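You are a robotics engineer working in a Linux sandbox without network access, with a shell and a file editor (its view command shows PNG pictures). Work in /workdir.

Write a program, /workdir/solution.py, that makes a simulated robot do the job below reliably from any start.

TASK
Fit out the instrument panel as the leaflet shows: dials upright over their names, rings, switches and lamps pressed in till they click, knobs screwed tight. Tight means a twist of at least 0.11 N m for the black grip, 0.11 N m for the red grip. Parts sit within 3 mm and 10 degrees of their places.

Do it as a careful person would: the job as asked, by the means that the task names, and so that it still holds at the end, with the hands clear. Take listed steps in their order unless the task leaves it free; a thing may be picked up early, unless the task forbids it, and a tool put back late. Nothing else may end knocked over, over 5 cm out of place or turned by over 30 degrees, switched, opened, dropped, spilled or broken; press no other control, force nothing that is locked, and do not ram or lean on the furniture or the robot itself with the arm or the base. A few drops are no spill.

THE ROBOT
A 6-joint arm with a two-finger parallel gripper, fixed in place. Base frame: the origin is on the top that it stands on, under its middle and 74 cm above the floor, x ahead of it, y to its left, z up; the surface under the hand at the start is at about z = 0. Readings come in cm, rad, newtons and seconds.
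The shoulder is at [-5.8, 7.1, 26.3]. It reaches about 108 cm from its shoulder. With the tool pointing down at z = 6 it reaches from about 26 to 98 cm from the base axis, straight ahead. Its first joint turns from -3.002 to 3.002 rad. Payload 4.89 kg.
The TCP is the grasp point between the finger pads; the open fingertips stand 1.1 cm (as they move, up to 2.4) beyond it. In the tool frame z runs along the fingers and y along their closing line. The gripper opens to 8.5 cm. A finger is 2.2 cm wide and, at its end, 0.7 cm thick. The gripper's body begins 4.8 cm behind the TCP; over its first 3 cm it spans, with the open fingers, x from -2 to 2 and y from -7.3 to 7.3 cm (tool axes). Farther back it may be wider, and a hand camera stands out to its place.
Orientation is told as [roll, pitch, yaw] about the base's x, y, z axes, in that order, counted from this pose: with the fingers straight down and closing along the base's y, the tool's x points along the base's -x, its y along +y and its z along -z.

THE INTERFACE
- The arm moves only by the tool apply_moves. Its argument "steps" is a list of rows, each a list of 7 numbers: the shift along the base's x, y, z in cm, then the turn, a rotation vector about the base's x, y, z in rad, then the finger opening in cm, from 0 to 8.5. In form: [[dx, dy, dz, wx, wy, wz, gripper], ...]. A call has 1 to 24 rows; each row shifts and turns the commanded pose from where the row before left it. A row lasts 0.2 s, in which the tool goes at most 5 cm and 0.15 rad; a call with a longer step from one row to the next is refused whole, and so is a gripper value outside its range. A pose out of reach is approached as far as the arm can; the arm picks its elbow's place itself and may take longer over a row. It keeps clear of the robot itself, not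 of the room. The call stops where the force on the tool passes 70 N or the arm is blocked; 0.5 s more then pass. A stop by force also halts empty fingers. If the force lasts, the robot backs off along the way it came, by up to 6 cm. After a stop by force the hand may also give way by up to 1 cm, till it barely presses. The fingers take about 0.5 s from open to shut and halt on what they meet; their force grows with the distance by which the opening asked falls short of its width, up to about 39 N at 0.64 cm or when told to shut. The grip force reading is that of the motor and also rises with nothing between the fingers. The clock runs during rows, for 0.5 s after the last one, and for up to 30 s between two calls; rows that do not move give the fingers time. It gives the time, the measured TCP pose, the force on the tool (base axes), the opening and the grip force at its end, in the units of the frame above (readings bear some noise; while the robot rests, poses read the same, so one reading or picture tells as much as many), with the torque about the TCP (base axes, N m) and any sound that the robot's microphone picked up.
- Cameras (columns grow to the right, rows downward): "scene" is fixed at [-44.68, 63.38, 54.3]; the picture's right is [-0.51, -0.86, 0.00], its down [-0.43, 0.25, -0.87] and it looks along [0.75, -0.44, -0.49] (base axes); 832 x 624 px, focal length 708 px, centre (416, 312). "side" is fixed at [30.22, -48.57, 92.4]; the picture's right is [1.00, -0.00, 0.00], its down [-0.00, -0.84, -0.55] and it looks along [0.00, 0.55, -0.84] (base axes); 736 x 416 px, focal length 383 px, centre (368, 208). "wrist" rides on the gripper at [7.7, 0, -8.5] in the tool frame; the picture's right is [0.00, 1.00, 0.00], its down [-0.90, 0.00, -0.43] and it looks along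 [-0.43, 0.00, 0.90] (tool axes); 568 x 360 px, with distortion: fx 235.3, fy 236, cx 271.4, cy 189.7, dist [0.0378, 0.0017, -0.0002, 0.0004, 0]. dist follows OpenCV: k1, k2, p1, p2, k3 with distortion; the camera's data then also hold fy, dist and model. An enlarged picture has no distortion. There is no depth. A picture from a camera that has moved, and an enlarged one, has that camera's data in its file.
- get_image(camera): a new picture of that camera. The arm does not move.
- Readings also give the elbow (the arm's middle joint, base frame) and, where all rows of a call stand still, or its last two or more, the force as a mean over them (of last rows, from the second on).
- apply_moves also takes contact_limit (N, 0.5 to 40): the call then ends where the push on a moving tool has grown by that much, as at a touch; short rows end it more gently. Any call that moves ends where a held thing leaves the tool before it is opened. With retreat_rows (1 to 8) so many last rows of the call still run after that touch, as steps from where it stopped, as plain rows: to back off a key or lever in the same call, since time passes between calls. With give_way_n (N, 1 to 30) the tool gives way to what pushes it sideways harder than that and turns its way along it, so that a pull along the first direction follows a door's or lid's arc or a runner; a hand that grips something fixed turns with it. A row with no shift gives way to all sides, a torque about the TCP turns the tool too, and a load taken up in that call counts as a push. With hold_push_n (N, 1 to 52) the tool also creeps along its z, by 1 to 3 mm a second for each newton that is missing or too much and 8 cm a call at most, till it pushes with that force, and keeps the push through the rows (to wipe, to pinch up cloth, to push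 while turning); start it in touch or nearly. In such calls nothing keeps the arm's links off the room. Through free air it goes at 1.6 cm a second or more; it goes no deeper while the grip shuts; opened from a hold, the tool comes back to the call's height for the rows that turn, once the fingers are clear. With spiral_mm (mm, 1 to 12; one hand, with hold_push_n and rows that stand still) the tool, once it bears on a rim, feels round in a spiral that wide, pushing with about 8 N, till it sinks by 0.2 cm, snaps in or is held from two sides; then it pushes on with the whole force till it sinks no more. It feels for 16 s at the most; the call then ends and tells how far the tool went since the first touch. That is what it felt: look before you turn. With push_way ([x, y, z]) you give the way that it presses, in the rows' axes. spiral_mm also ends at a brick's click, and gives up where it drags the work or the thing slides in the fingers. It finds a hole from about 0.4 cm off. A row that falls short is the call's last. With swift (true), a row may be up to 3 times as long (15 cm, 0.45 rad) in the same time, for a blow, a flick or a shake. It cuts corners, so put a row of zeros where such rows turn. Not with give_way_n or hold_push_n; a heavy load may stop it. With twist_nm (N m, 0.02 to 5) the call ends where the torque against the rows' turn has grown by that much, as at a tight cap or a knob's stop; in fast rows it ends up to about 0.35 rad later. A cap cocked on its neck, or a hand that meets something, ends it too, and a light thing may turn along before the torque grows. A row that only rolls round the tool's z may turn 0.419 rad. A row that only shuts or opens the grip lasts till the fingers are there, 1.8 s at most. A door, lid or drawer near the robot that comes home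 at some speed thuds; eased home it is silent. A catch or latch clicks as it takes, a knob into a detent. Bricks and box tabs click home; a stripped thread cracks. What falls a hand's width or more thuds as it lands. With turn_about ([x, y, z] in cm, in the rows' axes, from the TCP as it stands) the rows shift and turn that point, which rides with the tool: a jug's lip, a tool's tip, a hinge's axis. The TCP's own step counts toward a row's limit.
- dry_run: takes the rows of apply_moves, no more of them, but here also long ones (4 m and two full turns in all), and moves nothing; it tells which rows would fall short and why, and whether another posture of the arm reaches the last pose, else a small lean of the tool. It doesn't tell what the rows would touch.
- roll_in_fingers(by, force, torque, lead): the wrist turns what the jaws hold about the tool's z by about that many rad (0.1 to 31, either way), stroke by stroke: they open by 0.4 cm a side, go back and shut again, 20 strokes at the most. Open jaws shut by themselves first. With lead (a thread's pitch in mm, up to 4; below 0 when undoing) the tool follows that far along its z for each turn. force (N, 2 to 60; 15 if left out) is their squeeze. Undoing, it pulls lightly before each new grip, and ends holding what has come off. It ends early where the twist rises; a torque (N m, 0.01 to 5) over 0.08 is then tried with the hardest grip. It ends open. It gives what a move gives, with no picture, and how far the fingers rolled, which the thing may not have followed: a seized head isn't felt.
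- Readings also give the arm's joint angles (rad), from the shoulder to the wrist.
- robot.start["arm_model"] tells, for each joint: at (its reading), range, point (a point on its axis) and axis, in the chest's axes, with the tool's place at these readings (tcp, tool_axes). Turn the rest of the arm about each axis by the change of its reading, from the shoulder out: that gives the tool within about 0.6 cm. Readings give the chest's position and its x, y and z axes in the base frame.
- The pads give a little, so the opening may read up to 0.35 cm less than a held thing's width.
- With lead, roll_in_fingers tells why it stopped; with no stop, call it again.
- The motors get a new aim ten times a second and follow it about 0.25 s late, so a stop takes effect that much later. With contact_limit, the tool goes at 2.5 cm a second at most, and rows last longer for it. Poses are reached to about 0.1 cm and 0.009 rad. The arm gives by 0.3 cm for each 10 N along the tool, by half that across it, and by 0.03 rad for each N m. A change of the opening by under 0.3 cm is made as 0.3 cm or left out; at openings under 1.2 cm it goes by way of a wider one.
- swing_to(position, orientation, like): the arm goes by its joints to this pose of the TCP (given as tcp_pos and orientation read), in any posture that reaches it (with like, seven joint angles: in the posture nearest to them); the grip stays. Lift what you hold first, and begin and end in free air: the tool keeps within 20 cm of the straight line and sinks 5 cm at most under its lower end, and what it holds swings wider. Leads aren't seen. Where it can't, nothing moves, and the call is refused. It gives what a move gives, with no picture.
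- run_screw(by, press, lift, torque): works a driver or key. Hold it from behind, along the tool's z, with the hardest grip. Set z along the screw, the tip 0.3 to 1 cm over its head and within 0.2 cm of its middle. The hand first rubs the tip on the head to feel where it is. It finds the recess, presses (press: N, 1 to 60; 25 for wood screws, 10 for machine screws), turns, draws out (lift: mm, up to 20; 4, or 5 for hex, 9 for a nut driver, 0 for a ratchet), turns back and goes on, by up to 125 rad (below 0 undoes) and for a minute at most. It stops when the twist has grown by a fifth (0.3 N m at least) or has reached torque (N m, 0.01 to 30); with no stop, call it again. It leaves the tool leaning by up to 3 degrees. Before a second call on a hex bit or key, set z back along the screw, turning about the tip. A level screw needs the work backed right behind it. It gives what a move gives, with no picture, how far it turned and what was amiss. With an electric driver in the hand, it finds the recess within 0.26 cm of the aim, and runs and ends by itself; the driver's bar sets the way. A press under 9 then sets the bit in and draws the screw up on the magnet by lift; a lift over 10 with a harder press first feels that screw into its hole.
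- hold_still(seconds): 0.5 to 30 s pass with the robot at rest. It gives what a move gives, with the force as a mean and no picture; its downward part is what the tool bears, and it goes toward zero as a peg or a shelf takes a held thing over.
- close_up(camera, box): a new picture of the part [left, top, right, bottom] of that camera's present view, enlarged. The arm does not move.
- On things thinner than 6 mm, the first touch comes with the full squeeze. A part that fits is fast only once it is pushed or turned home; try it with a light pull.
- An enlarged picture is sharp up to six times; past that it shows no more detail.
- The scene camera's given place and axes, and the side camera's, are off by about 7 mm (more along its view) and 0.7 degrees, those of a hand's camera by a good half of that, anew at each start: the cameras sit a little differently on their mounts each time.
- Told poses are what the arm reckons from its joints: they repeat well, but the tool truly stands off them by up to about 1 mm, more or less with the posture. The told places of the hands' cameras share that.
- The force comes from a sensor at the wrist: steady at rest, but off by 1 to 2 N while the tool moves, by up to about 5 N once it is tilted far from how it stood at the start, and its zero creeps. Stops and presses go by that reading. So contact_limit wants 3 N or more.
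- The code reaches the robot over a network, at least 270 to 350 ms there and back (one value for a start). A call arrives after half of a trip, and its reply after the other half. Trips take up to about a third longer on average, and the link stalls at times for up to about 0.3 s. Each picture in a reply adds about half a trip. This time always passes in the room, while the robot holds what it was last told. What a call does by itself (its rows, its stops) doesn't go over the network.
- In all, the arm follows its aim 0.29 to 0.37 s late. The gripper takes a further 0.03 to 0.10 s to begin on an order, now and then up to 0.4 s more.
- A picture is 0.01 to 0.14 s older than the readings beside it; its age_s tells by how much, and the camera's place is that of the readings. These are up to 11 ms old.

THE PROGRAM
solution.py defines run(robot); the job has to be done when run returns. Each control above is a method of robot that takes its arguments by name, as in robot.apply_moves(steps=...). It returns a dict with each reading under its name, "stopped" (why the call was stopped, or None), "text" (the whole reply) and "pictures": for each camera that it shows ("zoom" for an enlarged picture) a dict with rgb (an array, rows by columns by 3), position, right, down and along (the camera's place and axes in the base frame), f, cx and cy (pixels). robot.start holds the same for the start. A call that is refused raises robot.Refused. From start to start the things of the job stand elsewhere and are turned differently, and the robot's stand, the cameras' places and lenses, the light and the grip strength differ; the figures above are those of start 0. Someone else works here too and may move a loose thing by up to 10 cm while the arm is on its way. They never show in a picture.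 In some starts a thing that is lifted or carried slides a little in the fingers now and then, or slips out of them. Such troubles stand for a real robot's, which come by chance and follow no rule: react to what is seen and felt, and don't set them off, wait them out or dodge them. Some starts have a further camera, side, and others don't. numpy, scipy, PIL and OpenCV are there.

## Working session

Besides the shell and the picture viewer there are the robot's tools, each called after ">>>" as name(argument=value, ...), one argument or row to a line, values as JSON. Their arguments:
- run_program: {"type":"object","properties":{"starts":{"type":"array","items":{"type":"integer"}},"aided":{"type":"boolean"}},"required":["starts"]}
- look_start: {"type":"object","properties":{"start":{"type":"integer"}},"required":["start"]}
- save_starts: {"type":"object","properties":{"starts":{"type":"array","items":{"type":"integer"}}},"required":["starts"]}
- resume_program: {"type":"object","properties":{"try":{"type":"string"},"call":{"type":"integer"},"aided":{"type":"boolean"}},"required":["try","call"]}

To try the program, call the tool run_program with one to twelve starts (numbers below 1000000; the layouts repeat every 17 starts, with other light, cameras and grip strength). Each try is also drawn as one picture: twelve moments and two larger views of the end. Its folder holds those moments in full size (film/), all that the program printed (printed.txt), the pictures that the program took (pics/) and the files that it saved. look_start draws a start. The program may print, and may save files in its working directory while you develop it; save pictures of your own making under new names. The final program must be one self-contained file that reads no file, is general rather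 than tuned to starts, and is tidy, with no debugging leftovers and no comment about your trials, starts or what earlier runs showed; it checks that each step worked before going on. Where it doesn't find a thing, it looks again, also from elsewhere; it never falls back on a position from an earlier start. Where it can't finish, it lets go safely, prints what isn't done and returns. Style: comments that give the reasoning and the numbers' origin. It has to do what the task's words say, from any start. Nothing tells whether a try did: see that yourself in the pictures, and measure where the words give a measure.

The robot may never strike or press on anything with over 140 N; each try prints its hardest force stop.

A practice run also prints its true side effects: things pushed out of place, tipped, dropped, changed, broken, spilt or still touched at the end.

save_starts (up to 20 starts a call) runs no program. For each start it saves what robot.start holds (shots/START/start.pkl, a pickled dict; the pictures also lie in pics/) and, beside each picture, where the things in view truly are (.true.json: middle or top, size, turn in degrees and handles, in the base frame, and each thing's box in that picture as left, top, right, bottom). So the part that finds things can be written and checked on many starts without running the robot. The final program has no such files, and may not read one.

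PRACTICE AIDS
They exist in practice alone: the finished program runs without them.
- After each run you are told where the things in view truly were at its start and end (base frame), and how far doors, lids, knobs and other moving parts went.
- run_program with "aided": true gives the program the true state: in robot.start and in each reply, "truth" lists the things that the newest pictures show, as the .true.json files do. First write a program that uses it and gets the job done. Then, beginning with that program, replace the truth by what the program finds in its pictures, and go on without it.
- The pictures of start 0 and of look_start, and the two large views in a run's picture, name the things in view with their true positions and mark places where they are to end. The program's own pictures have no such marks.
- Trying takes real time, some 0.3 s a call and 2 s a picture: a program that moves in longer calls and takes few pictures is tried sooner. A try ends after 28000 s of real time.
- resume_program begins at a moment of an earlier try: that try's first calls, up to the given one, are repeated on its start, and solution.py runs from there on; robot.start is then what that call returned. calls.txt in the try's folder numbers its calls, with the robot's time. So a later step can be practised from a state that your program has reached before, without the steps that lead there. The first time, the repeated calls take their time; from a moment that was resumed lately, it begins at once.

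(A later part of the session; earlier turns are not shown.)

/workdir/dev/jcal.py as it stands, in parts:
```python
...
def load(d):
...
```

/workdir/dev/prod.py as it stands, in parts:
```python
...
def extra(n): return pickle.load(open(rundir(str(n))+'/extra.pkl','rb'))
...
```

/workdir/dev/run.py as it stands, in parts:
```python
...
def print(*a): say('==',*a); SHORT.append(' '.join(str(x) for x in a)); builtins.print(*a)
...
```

>>> run_program(
  starts=[11025,11032,11017,11019,11022,11023,11028,11031],
  aided=true,
)

```text
start 11025: the program ran to its end; ended at 1179 s after 497 calls; force stops 5, the hardest at 85 N; side effects: none; picture: runs/052_start11025/film.png
truly, at the start (base frame, cm): fuel gauge middle [18.6, 34.1, 1.7], turned -23.0 degrees; speed gauge middle [0.8, 15.8, 1.7], turned -50.0 degrees; horizon gauge middle [7.3, 23.7, 1.7], turned -49.0 degrees; altitude gauge middle [-9.1, 42.8, 1.7], turned 34.0 degrees; engine gauge middle [6.3, 36.3, 1.7], turned -65.0 degrees; starter key middle [60.5, 1.0, 2.6], turned -45.0 degrees; bezel ring middle [32.8, -9.0, 0.8], turned -65.0 degrees; bezel ring middle [41.5, -20.6, 0.8], turned -16.0 degrees; bezel ring middle [48.3, -13.9, 0.8], turned -43.0 degrees; bezel ring middle [47.1, 3.7, 0.8], turned -80.0 degrees; bezel ring middle [42.5, -5.0, 0.8], turned -44.0 degrees; toggle middle [12.0, 49.5, 2.6], turned -45.0 degrees; toggle middle [15.2, 46.3, 2.6], turned -45.0 degrees; toggle middle [18.4, 43.1, 2.6], turned -45.0 degrees; red lens middle [63.6, -2.1, 2.4], turned -45.0 degrees; green lens middle [57.3, 4.2, 2.4], turned -45.0 degrees
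truly, at the end (base frame, cm): fuel gauge middle [21.3, 26.6, 4.7], turned -46.0 degrees; speed gauge middle [29.5, 26.4, 3.5], turned -44.0 degrees; horizon gauge middle [35.8, 21.7, 3.5], turned -46.0 degrees; altitude gauge middle [-9.1, 42.8, 1.7], turned 34.0 degrees; engine gauge middle [6.3, 36.3, 1.7], turned -65.0 degrees; starter key middle [60.5, 1.0, 2.6], turned -45.0 degrees; bezel ring middle [32.8, -9.0, 0.8], turned -65.0 degrees; bezel ring middle [41.5, -20.6, 0.8], turned -16.0 degrees; bezel ring middle [48.3, -13.9, 0.8], turned -43.0 degrees; bezel ring middle [47.1, 3.7, 0.8], turned -80.0 degrees; bezel ring middle [42.5, -5.0, 0.8], turned -44.0 degrees; toggle middle [12.0, 49.5, 2.6], turned -45.0 degrees; toggle middle [27.2, 13.1, 4.5], turned -45.0 degrees; toggle middle [24.0, 16.3, 4.5], turned -45.0 degrees; red lens middle [27.6, 19.8, 4.4], turned 27.0 degrees; green lens middle [33.9, 13.4, 4.3], turned -15.0 degrees
Not fitted: fuel gauge, speed gauge, horizon gauge, altitude gauge, engine gauge, bezel ring, bezel ring, bezel ring, bezel ring, bezel ring, toggle, toggle, toggle, red lens, green lens, black knob, red knob, starter key.

start 11032: the program ran to its end; ended at 1096 s after 477 calls; force stops 7, the hardest at 121 N; side effects: none; picture: runs/052_start11032/film.png
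truly, at the start (base frame, cm): fuel gauge middle [18.7, 33.8, 1.7], turned -28.0 degrees; speed gauge middle [4.7, 17.3, 1.7], turned -77.0 degrees; horizon gauge middle [7.5, 30.1, 1.7], turned -49.0 degrees; altitude gauge middle [-9.9, 32.6, 1.7], turned -3.0 degrees; engine gauge middle [5.2, 41.8, 1.7], turned -85.0 degrees; starter key middle [60.5, 1.1, 2.6], turned -45.0 degrees; bezel ring middle [32.6, -10.2, 0.8], turned -67.0 degrees; bezel ring middle [43.3, -5.9, 0.8], turned -44.0 degrees; bezel ring middle [49.3, -17.6, 0.8], turned -63.0 degrees; bezel ring middle [51.1, 7.2, 0.8], turned -83.0 degrees; bezel ring middle [57.5, -5.1, 0.8], turned -49.0 degrees; toggle middle [12.0, 49.5, 2.6], turned -45.0 degrees; toggle middle [15.2, 46.3, 2.6], turned -45.0 degrees; toggle middle [18.4, 43.1, 2.6], turned -45.0 degrees; red lens middle [63.6, -2.1, 2.4], turned -45.0 degrees; green lens middle [57.3, 4.2, 2.4], turned -45.0 degrees
truly, at the end (base frame, cm): fuel gauge middle [21.2, 26.5, 3.5], turned -44.0 degrees; speed gauge middle [29.5, 26.4, 3.5], turned -46.0 degrees; horizon gauge middle [35.9, 21.7, 3.5], turned -44.0 degrees; altitude gauge middle [-9.9, 32.6, 1.7], turned -3.0 degrees; engine gauge middle [5.2, 41.8, 1.7], turned -85.0 degrees; starter key middle [60.5, 1.1, 2.6], turned -45.0 degrees; bezel ring middle [32.6, -10.2, 0.8], turned -67.0 degrees; bezel ring middle [43.3, -5.9, 0.8], turned -44.0 degrees; bezel ring middle [49.3, -17.6, 0.8], turned -63.0 degrees; bezel ring middle [51.1, 7.2, 0.8], turned -83.0 degrees; bezel ring middle [57.5, -5.1, 0.8], turned -49.0 degrees; toggle middle [12.0, 49.5, 2.6], turned -45.0 degrees; toggle middle [27.2, 13.1, 4.5], turned -45.0 degrees; toggle middle [24.0, 16.3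, 4.5], turned -45.0 degrees; red lens middle [27.6, 19.8, 4.3], turned 0.0 degrees; green lens middle [33.9, 13.4, 4.3], turned -60.0 degrees
Not fitted: fuel gauge, speed gauge, horizon gauge, altitude gauge, engine gauge, bezel ring, bezel ring, bezel ring, bezel ring, bezel ring, toggle, toggle, toggle, red lens, green lens, black knob, red knob, starter key.

start 11017: the program ran to its end; ended at 1115 s after 491 calls; force stops 0; side effects: none; picture: runs/052_start11017/film.png
truly, at the start (base frame, cm): fuel gauge middle [39.7, 31.5, 1.7], turned -77.0 degrees; speed gauge middle [18.2, 21.8, 1.7], turned -89.0 degrees; horizon gauge middle [34.3, 42.6, 1.7], turned -80.0 degrees; altitude gauge middle [16.7, 51.8, 1.7], turned -14.0 degrees; engine gauge middle [12.7, 38.9, 1.7], turned -82.0 degrees; starter key middle [43.5, -22.0, 2.6], turned -90.0 degrees; bezel ring middle [19.2, -3.7, 0.8], turned -75.0 degrees; bezel ring middle [22.0, -18.1, 0.8], turned -111.0 degrees; bezel ring middle [13.8, -28.8, 0.8], turned -97.0 degrees; bezel ring middle [35.2, -14.0, 0.8], turned -81.0 degrees; bezel ring middle [26.8, -27.9, 0.8], turned -81.0 degrees; toggle middle [43.5, 46.5, 2.6], turned -90.0 degrees; toggle middle [43.5, 42.0, 2.6], turned -90.0 degrees; toggle middle [43.5, 37.5, 2.6], turned -90.0 degrees; red lens middle [43.5, -26.5, 2.4], turned -90.0 degrees; green lens middle [43.5, -17.5, 2.4], turned -90.0 degrees
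truly, at the end (base frame, cm): fuel gauge middle [33.7, 23.7, 3.5], turned -90.0 degrees; speed gauge middle [39.5, 17.9, 3.5], turned -91.0 degrees; horizon gauge middle [40.7, 10.0, 3.5], turned -89.0 degrees; altitude gauge middle [16.7, 51.8, 1.7], turned -14.0 degrees; engine gauge middle [12.7, 38.9, 1.7], turned -82.0 degrees; starter key middle [43.5, -22.0, 2.6], turned -90.0 degrees; bezel ring middle [19.2, -3.7, 0.8], turned -75.0 degrees; bezel ring middle [22.0, -18.1, 0.8], turned -111.0 degrees; bezel ring middle [13.8, -28.8, 0.8], turned -97.0 degrees; bezel ring middle [35.2, -14.0, 0.8], turned -81.0 degrees; bezel ring middle [26.8, -27.9, 0.8], turned -81.0 degrees; toggle middle [28.5, 14.5, 4.5], turned -90.0 degrees; toggle middle [28.5, 10.0, 4.5], turned -90.0 degrees; toggle middle [43.5, 37.5, 2.6], turned -90.0 degrees; red lens middle [33.5, 14.5, 4.3], turned 15.0 degrees; green lens middle [33.5, 5.5, 4.4], turned -45.0 degrees
Not fitted: fuel gauge, speed gauge, horizon gauge, altitude gauge, engine gauge, bezel ring, bezel ring, bezel ring, bezel ring, bezel ring, toggle, toggle, toggle, red lens, green lens, black knob, red knob, starter key.

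start 11019: the program ran to its end; ended at 1330 s after 581 calls; force stops 0; side effects: none; picture: runs/052_start11019/film.png
truly, at the start (base frame, cm): fuel gauge middle [76.3, -28.9, 1.7], turned -153.0 degrees; speed gauge middle [77.0, -11.8, 1.7], turned 164.0 degrees; horizon gauge middle [85.3, -29.4, 1.7], turned 155.0 degrees; altitude gauge middle [98.4, -18.5, 1.7], turned -101.0 degrees; engine gauge middle [89.6, -11.4, 1.7], turned 170.0 degrees; starter key middle [23.0, -38.5, 2.6], turned -180.0 degrees; bezel ring middle [42.2, -8.5, 0.8], turned 145.0 degrees; bezel ring middle [25.2, -10.0, 0.8], turned -148.0 degrees; bezel ring middle [24.8, -20.5, 0.8], turned -143.0 degrees; bezel ring middle [31.0, -30.2, 0.8], turned -175.0 degrees; bezel ring middle [18.0, -30.9, 0.8], turned 159.0 degrees; toggle middle [91.5, -38.5, 2.6], turned -180.0 degrees; toggle middle [87.0, -38.5, 2.6], turned -180.0 degrees; toggle middle [82.5, -38.5, 2.6], turned -180.0 degrees; red lens middle [18.5, -38.5, 2.4], turned -180.0 degrees; green lens middle [27.5, -38.5, 2.4], turned -180.0 degrees
truly, at the end (base frame, cm): fuel gauge middle [68.7, -28.7, 3.5], turned 179.0 degrees; speed gauge middle [63.0, -34.4, 4.7], turned 179.0 degrees; horizon gauge middle [55.0, -35.8, 3.5], turned -179.0 degrees; altitude gauge middle [98.4, -18.5, 1.7], turned -101.0 degrees; engine gauge middle [89.6, -11.4, 1.7], turned 170.0 degrees; starter key middle [23.0, -38.5, 2.6], turned -180.0 degrees; bezel ring middle [42.2, -8.5, 0.8], turned 145.0 degrees; bezel ring middle [25.2, -10.0, 0.8], turned -148.0 degrees; bezel ring middle [24.8, -20.5, 0.8], turned -143.0 degrees; bezel ring middle [31.0, -30.2, 0.8], turned -175.0 degrees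; bezel ring middle [18.0, -30.9, 0.8], turned 159.0 degrees; toggle middle [91.5, -38.5, 2.6], turned -180.0 degrees; toggle middle [55.0, -23.5, 4.5], turned 180.0 degrees; toggle middle [59.5, -23.5, 4.6], turned 180.0 degrees; red lens middle [59.5, -28.5, 4.4], turned -121.0 degrees; green lens middle [50.5, -28.5, 4.3], turned -120.0 degrees
Not fitted: fuel gauge, speed gauge, horizon gauge, altitude gauge, engine gauge, bezel ring, bezel ring, bezel ring, bezel ring, bezel ring, toggle, toggle, toggle, red lens, green lens, black knob, red knob, starter key.

start 11022: the program ran to its end; ended at 1070 s after 495 calls; force stops 1, the hardest at 133 N; side effects: none; picture: runs/052_start11022/film.png
truly, at the start (base frame, cm): fuel gauge middle [43.3, 19.5, 1.7], turned -54.0 degrees; speed gauge middle [20.5, 19.5, 1.7], turned -141.0 degrees; horizon gauge middle [35.3, 26.7, 1.7], turned -88.0 degrees; altitude gauge middle [12.0, 36.1, 1.7], turned -64.0 degrees; engine gauge middle [24.7, 28.1, 1.7], turned -92.0 degrees; starter key middle [43.5, -32.0, 2.6], turned -90.0 degrees; bezel ring middle [16.8, -12.3, 0.8], turned -92.0 degrees; bezel ring middle [19.5, -22.3, 0.8], turned -56.0 degrees; bezel ring middle [12.6, -34.1, 0.8], turned -93.0 degrees; bezel ring middle [43.9, -17.3, 0.8], turned -99.0 degrees; bezel ring middle [35.1, -34.8, 0.8], turned -53.0 degrees; toggle middle [43.5, 36.5, 2.6], turned -90.0 degrees; toggle middle [43.5, 32.0, 2.6], turned -90.0 degrees; toggle middle [43.5, 27.5, 2.6], turned -90.0 degrees; red lens middle [43.5, -36.5, 2.4], turned -90.0 degrees; green lens middle [43.5, -27.5, 2.4], turned -90.0 degrees
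truly, at the end (base frame, cm): fuel gauge middle [33.7, 13.7, 3.5], turned -92.0 degrees; speed gauge middle [39.5, 7.8, 3.5], turned -89.0 degrees; horizon gauge middle [40.7, 0.0, 3.5], turned -90.0 degrees; altitude gauge middle [12.0, 36.1, 1.7], turned -64.0 degrees; engine gauge middle [24.7, 28.1, 1.7], turned -92.0 degrees; starter key middle [43.5, -32.0, 2.6], turned -90.0 degrees; bezel ring middle [16.8, -12.3, 0.8], turned -92.0 degrees; bezel ring middle [19.5, -22.3, 0.8], turned -56.0 degrees; bezel ring middle [12.6, -34.1, 0.8], turned -93.0 degrees; bezel ring middle [43.9, -17.3, 0.8], turned -99.0 degrees; bezel ring middle [35.1, -34.8, 0.8], turned -53.0 degrees; toggle middle [28.5, 4.5, 4.5], turned -89.0 degrees; toggle middle [28.5, 0.0, 4.5], turned -90.0 degrees; toggle middle [43.5, 27.5, 2.6], turned -90.0 degrees; red lens middle [33.5, 4.5, 4.3], turned -90.0 degrees; green lens middle [33.5, -4.5, 4.4], turned -105.0 degrees
Not fitted: fuel gauge, speed gauge, horizon gauge, altitude gauge, engine gauge, bezel ring, bezel ring, bezel ring, bezel ring, bezel ring, toggle, toggle, toggle, red lens, green lens, black knob, red knob, starter key.

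start 11023: the program ran to its end; ended at 1088 s after 499 calls; force stops 8, the hardest at 151 N; side effects: none; picture: runs/052_start11023/film.png
truly, at the start (base frame, cm): fuel gauge middle [25.4, 35.5, 1.7], turned -33.0 degrees; speed gauge middle [10.5, 31.1, 1.7], turned -50.0 degrees; horizon gauge middle [7.5, 40.2, 1.7], turned -56.0 degrees; engine gauge middle [0.9, 32.8, 1.7], turned -48.0 degrees; starter key middle [60.5, 1.1, 2.6], turned -45.0 degrees; bezel ring middle [34.1, -6.7, 0.8], turned -53.0 degrees; bezel ring middle [42.4, -11.2, 0.8], turned -27.0 degrees; bezel ring middle [50.2, -24.9, 0.8], turned -28.0 degrees; bezel ring middle [47.1, 1.1, 0.8], turned -44.0 degrees; bezel ring middle [58.9, -6.5, 0.8], turned -59.0 degrees; toggle middle [12.0, 49.5, 2.6], turned -45.0 degrees; toggle middle [15.2, 46.3, 2.6], turned -45.0 degrees; toggle middle [18.4, 43.1, 2.6], turned -45.0 degrees; red lens middle [63.6, -2.1, 2.4], turned -45.0 degrees; green lens middle [57.3, 4.2, 2.4], turned -45.0 degrees; black grip middle [65.8, -9.0, 0.9], turned -44.0 degrees
truly, at the end (base frame, cm): fuel gauge middle [21.2, 26.4, 3.5], turned -49.0 degrees; speed gauge middle [29.5, 26.4, 3.5], turned -46.0 degrees; horizon gauge middle [35.8, 21.7, 3.5], turned -44.0 degrees; engine gauge middle [0.9, 32.8, 1.7], turned -48.0 degrees; starter key middle [60.5, 1.1, 2.6], turned -45.0 degrees; bezel ring middle [34.1, -6.7, 0.8], turned -53.0 degrees; bezel ring middle [42.4, -11.2, 0.8], turned -27.0 degrees; bezel ring middle [50.2, -24.9, 0.8], turned -28.0 degrees; bezel ring middle [47.1, 1.1, 0.8], turned -44.0 degrees; bezel ring middle [58.9, -6.5, 0.8], turned -59.0 degrees; toggle middle [12.0, 49.5, 2.6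], turned -45.0 degrees; toggle middle [27.2, 13.1, 4.5], turned -45.0 degrees; toggle middle [24.0, 16.3, 4.6], turned -45.0 degrees; red lens middle [27.6, 19.8, 4.3], turned 0.0 degrees; green lens middle [33.9, 13.4, 4.3], turned -15.0 degrees; black grip middle [65.8, -9.0, 0.9], turned -44.0 degrees
Not fitted: fuel gauge, speed gauge, horizon gauge, altitude gauge, engine gauge, bezel ring, bezel ring, bezel ring, bezel ring, bezel ring, toggle, toggle, toggle, red lens, green lens, black knob, red knob, starter key.

start 11028: the program ran to its end; ended at 1059 s after 493 calls; force stops 14, the hardest at 144 N; side effects: none; picture: runs/052_start11028/film.png
truly, at the start (base frame, cm): fuel gauge middle [18.5, 35.4, 1.7], turned -34.0 degrees; speed gauge middle [8.4, 19.0, 1.7], turned -65.0 degrees; horizon gauge middle [10.8, 29.7, 1.7], turned -53.0 degrees; altitude gauge middle [-12.7, 32.2, 1.7], turned 3.0 degrees; engine gauge middle [6.6, 44.2, 1.7], turned -36.0 degrees; starter key middle [60.5, 1.1, 2.6], turned -45.0 degrees; bezel ring middle [38.9, -13.4, 0.8], turned -43.0 degrees; bezel ring middle [48.6, -11.7, 0.8], turned -48.0 degrees; bezel ring middle [63.5, -16.7, 0.8], turned -48.0 degrees; bezel ring middle [48.6, 5.8, 0.8], turned -54.0 degrees; bezel ring middle [54.0, -3.5, 0.8], turned -12.0 degrees; toggle middle [12.0, 49.5, 2.6], turned -45.0 degrees; toggle middle [15.2, 46.3, 2.6], turned -45.0 degrees; toggle middle [18.4, 43.1, 2.6], turned -45.0 degrees; red lens middle [63.6, -2.1, 2.4], turned -45.0 degrees; green lens middle [57.3, 4.2, 2.4], turned -45.0 degrees
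truly, at the end (base frame, cm): fuel gauge middle [21.3, 26.5, 3.5], turned -44.0 degrees; speed gauge middle [29.5, 26.4, 3.5], turned -46.0 degrees; horizon gauge middle [35.9, 21.7, 3.5], turned -44.0 degrees; altitude gauge middle [-12.7, 32.2, 1.7], turned 3.0 degrees; engine gauge middle [6.6, 44.2, 1.7], turned -36.0 degrees; starter key middle [60.5, 1.1, 2.6], turned -45.0 degrees; bezel ring middle [38.9, -13.4, 0.8], turned -43.0 degrees; bezel ring middle [48.6, -11.7, 0.8], turned -48.0 degrees; bezel ring middle [63.5, -16.7, 0.8], turned -48.0 degrees; bezel ring middle [48.6, 5.8, 0.8], turned -54.0 degrees; bezel ring middle [54.0, -3.5, 0.8], turned -12.0 degrees; toggle middle [24.0, 16.3, 4.5], turned -45.0 degrees; toggle middle [15.2, 46.3, 2.6], turned -45.0 degrees; toggle middle [27.2, 13.1, 4.5], turned -45.0 degrees; red lens middle [27.6, 19.8, 4.3], turned 0.0 degrees; green lens middle [33.9, 13.4, 4.3], turned -59.0 degrees
Not fitted: fuel gauge, speed gauge, horizon gauge, altitude gauge, engine gauge, bezel ring, bezel ring, bezel ring, bezel ring, bezel ring, toggle, toggle, toggle, red lens, green lens, black knob, red knob, starter key.

start 11031: the program ran to its end; ended at 1050 s after 464 calls; force stops 2, the hardest at 94 N; side effects: none; picture: runs/052_start11031/film.png
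truly, at the start (base frame, cm): fuel gauge middle [23.7, 36.5, 1.7], turned -29.0 degrees; speed gauge middle [0.2, 20.2, 1.7], turned -108.0 degrees; horizon gauge middle [11.7, 33.3, 1.7], turned -13.0 degrees; altitude gauge middle [-6.1, 27.7, 1.7], turned -2.0 degrees; engine gauge middle [-0.2, 38.7, 1.7], turned -35.0 degrees; starter key middle [60.5, 1.0, 2.6], turned -45.0 degrees; bezel ring middle [33.8, -12.9, 0.8], turned -50.0 degrees; bezel ring middle [45.3, -16.1, 0.8], turned -53.0 degrees; bezel ring middle [56.3, -18.1, 0.8], turned -64.0 degrees; bezel ring middle [47.6, -1.1, 0.8], turned -52.0 degrees; bezel ring middle [53.6, -8.5, 0.8], turned -37.0 degrees; toggle middle [12.0, 49.5, 2.6], turned -45.0 degrees; toggle middle [15.2, 46.3, 2.6], turned -45.0 degrees; toggle middle [18.4, 43.1, 2.6], turned -45.0 degrees; red lens middle [63.6, -2.1, 2.4], turned -45.0 degrees; green lens middle [57.3, 4.2, 2.4], turned -45.0 degrees
truly, at the end (base frame, cm): fuel gauge middle [21.2, 26.4, 3.5], turned -45.0 degrees; speed gauge middle [29.5, 26.3, 3.5], turned -44.0 degrees; horizon gauge middle [35.9, 21.6, 3.5], turned -44.0 degrees; altitude gauge middle [-6.1, 27.7, 1.7], turned -2.0 degrees; engine gauge middle [-0.2, 38.7, 1.7], turned -35.0 degrees; starter key middle [60.5, 1.0, 2.6], turned -45.0 degrees; bezel ring middle [33.8, -12.9, 0.8], turned -50.0 degrees; bezel ring middle [45.3, -16.1, 0.8], turned -53.0 degrees; bezel ring middle [56.3, -18.1, 0.8], turned -64.0 degrees; bezel ring middle [47.6, -1.1, 0.8], turned -52.0 degrees; bezel ring middle [53.6, -8.5, 0.8], turned -37.0 degrees; toggle middle [24.0, 16.3, 4.5], turned -45.0 degrees; toggle middle [15.2, 46.3, 2.6], turned -45.0 degrees; toggle middle [27.2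, 13.1, 4.5], turned -45.0 degrees; red lens middle [27.6, 19.8, 4.3], turned 0.0 degrees; green lens middle [33.9, 13.4, 4.3], turned -61.0 degrees
Not fitted: fuel gauge, speed gauge, horizon gauge, altitude gauge, engine gauge, bezel ring, bezel ring, bezel ring, bezel ring, bezel ring, toggle, toggle, toggle, red lens, green lens, black knob, red knob, starter key.
```

```bash
cd /workdir && cat src/*.py > solution.py; cat > dev/res17.py <<'E'
import glob,pickle,sys,collections,numpy as np
S=collections.defaultdict(list)
for d in sorted(glob.glob('/workdir/runs/%s_*'%sys.argv[1])):
    R=pickle.load(open(d+'/extra.pkl','rb'))['res']
    print(d[-5:],len(R),[(i,r[0][:3],r[1],round(r[2],2),r[5]) for i,r in enumerate(R) if r[5]])
    for r in R: S[r[0],r[1]].append(r)
for k,v in sorted(S.items()):
    print(k,len(v),'stages',np.bincount([r[3] for r in v],minlength=4).tolist(),'not in',sum(r[4]>0.4 and not r[6] for r in v),'spikes',sorted(x for r in v for _,x in r[5]))
E
python3 dev/res17.py 052
```

```text
11017 47 []
11019 62 []
11022 48 [(4, 'gau', 0, 0.36, [('spiral', 133)])]
11023 47 [(10, 'gau', 0, 0.33, [('spiral', 128)]), (11, 'gau', 1, 0.42, [('spiral', 70)]), (13, 'gau', 0, 0.21, [('spiral', 72)]), (37, 'tog', 1, 0.37, [('spiral', 133)]), (38, 'tog', 0, 0.27, [('spiral', 70)]), (40, 'tog', 0, 0.36, [('spiral', 151)]), (41, 'tog', 1, 0.19, [('spiral', 116)]), (42, 'tog', 0, 0.18, [('spiral', 70)])]
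11025 47 [(1, 'gau', 1, 0.36, [('spiral', 70)]), (43, 'len', 0, 0.43, [('spiral', 75)]), (44, 'len', 1, 0.26, [('spiral', 85)]), (45, 'len', 0, 0.33, [('spiral', 82)])]
11028 50 [(1, 'gau', 1, 0.44, [('spiral', 87)]), (2, 'gau', 0, 0.26, [('spiral', 70)]), (4, 'gau', 0, 0.22, [('spiral', 74)]), (5, 'gau', 1, 0.34, [('spiral', 126)]), (8, 'gau', 0, 0.44, [('spiral', 76)]), (38, 'len', 1, 0.4, [('spiral', 72)]), (39, 'len', 0, 0.34, [('spiral', 84)]), (41, 'len', 0, 0.43, [('spiral', 132)]), (42, 'len', 1, 0.44, [('spiral', 111), ('firm', 70)]), (43, 'len', 0, 0.29, [('touch', 70), ('spiral', 144)]), (45, 'len', 0, 0.36, [('spiral', 70)]), (46, 'len', 1, 0.34, [('spiral', 71)])]
11031 44 [(3, 'gau', 1, 0.4, [('spiral', 70)]), (6, 'gau', 0, 0.15, [('spiral', 94)])]
11032 48 [(0, 'gau', 0, 0.28, [('spiral', 87)]), (2, 'gau', 0, 0.15, [('spiral', 79)]), (3, 'gau', 1, 0.4, [('spiral', 75)]), (7, 'gau', 1, 0.43, [('spiral', 121)]), (8, 'gau', 0, 0.18, [('spiral', 70)]), (39, 'len', 0, 0.41, [('spiral', 119)]), (41, 'len', 0, 0.37, [('spiral', 106)])]
('gauge', 0) 144 stages [12, 1, 131, 0] not in 10 spikes [70, 70, 72, 74, 76, 79, 87, 94, 128, 133]
('gauge', 1) 144 stages [17, 65, 51, 11] not in 9 spikes [70, 70, 70, 75, 87, 121, 126]
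('lens', 0) 37 stages [4, 10, 23, 0] not in 8 spikes [70, 70, 75, 82, 84, 106, 119, 132, 144]
('lens', 1) 36 stages [2, 8, 22, 4] not in 3 spikes [70, 71, 72, 85, 111]
('toggle', 0) 16 stages [1, 0, 15, 0] not in 0 spikes [70, 70, 151]
('toggle', 1) 16 stages [2, 6, 8, 0] not in 0 spikes [116, 133]
```

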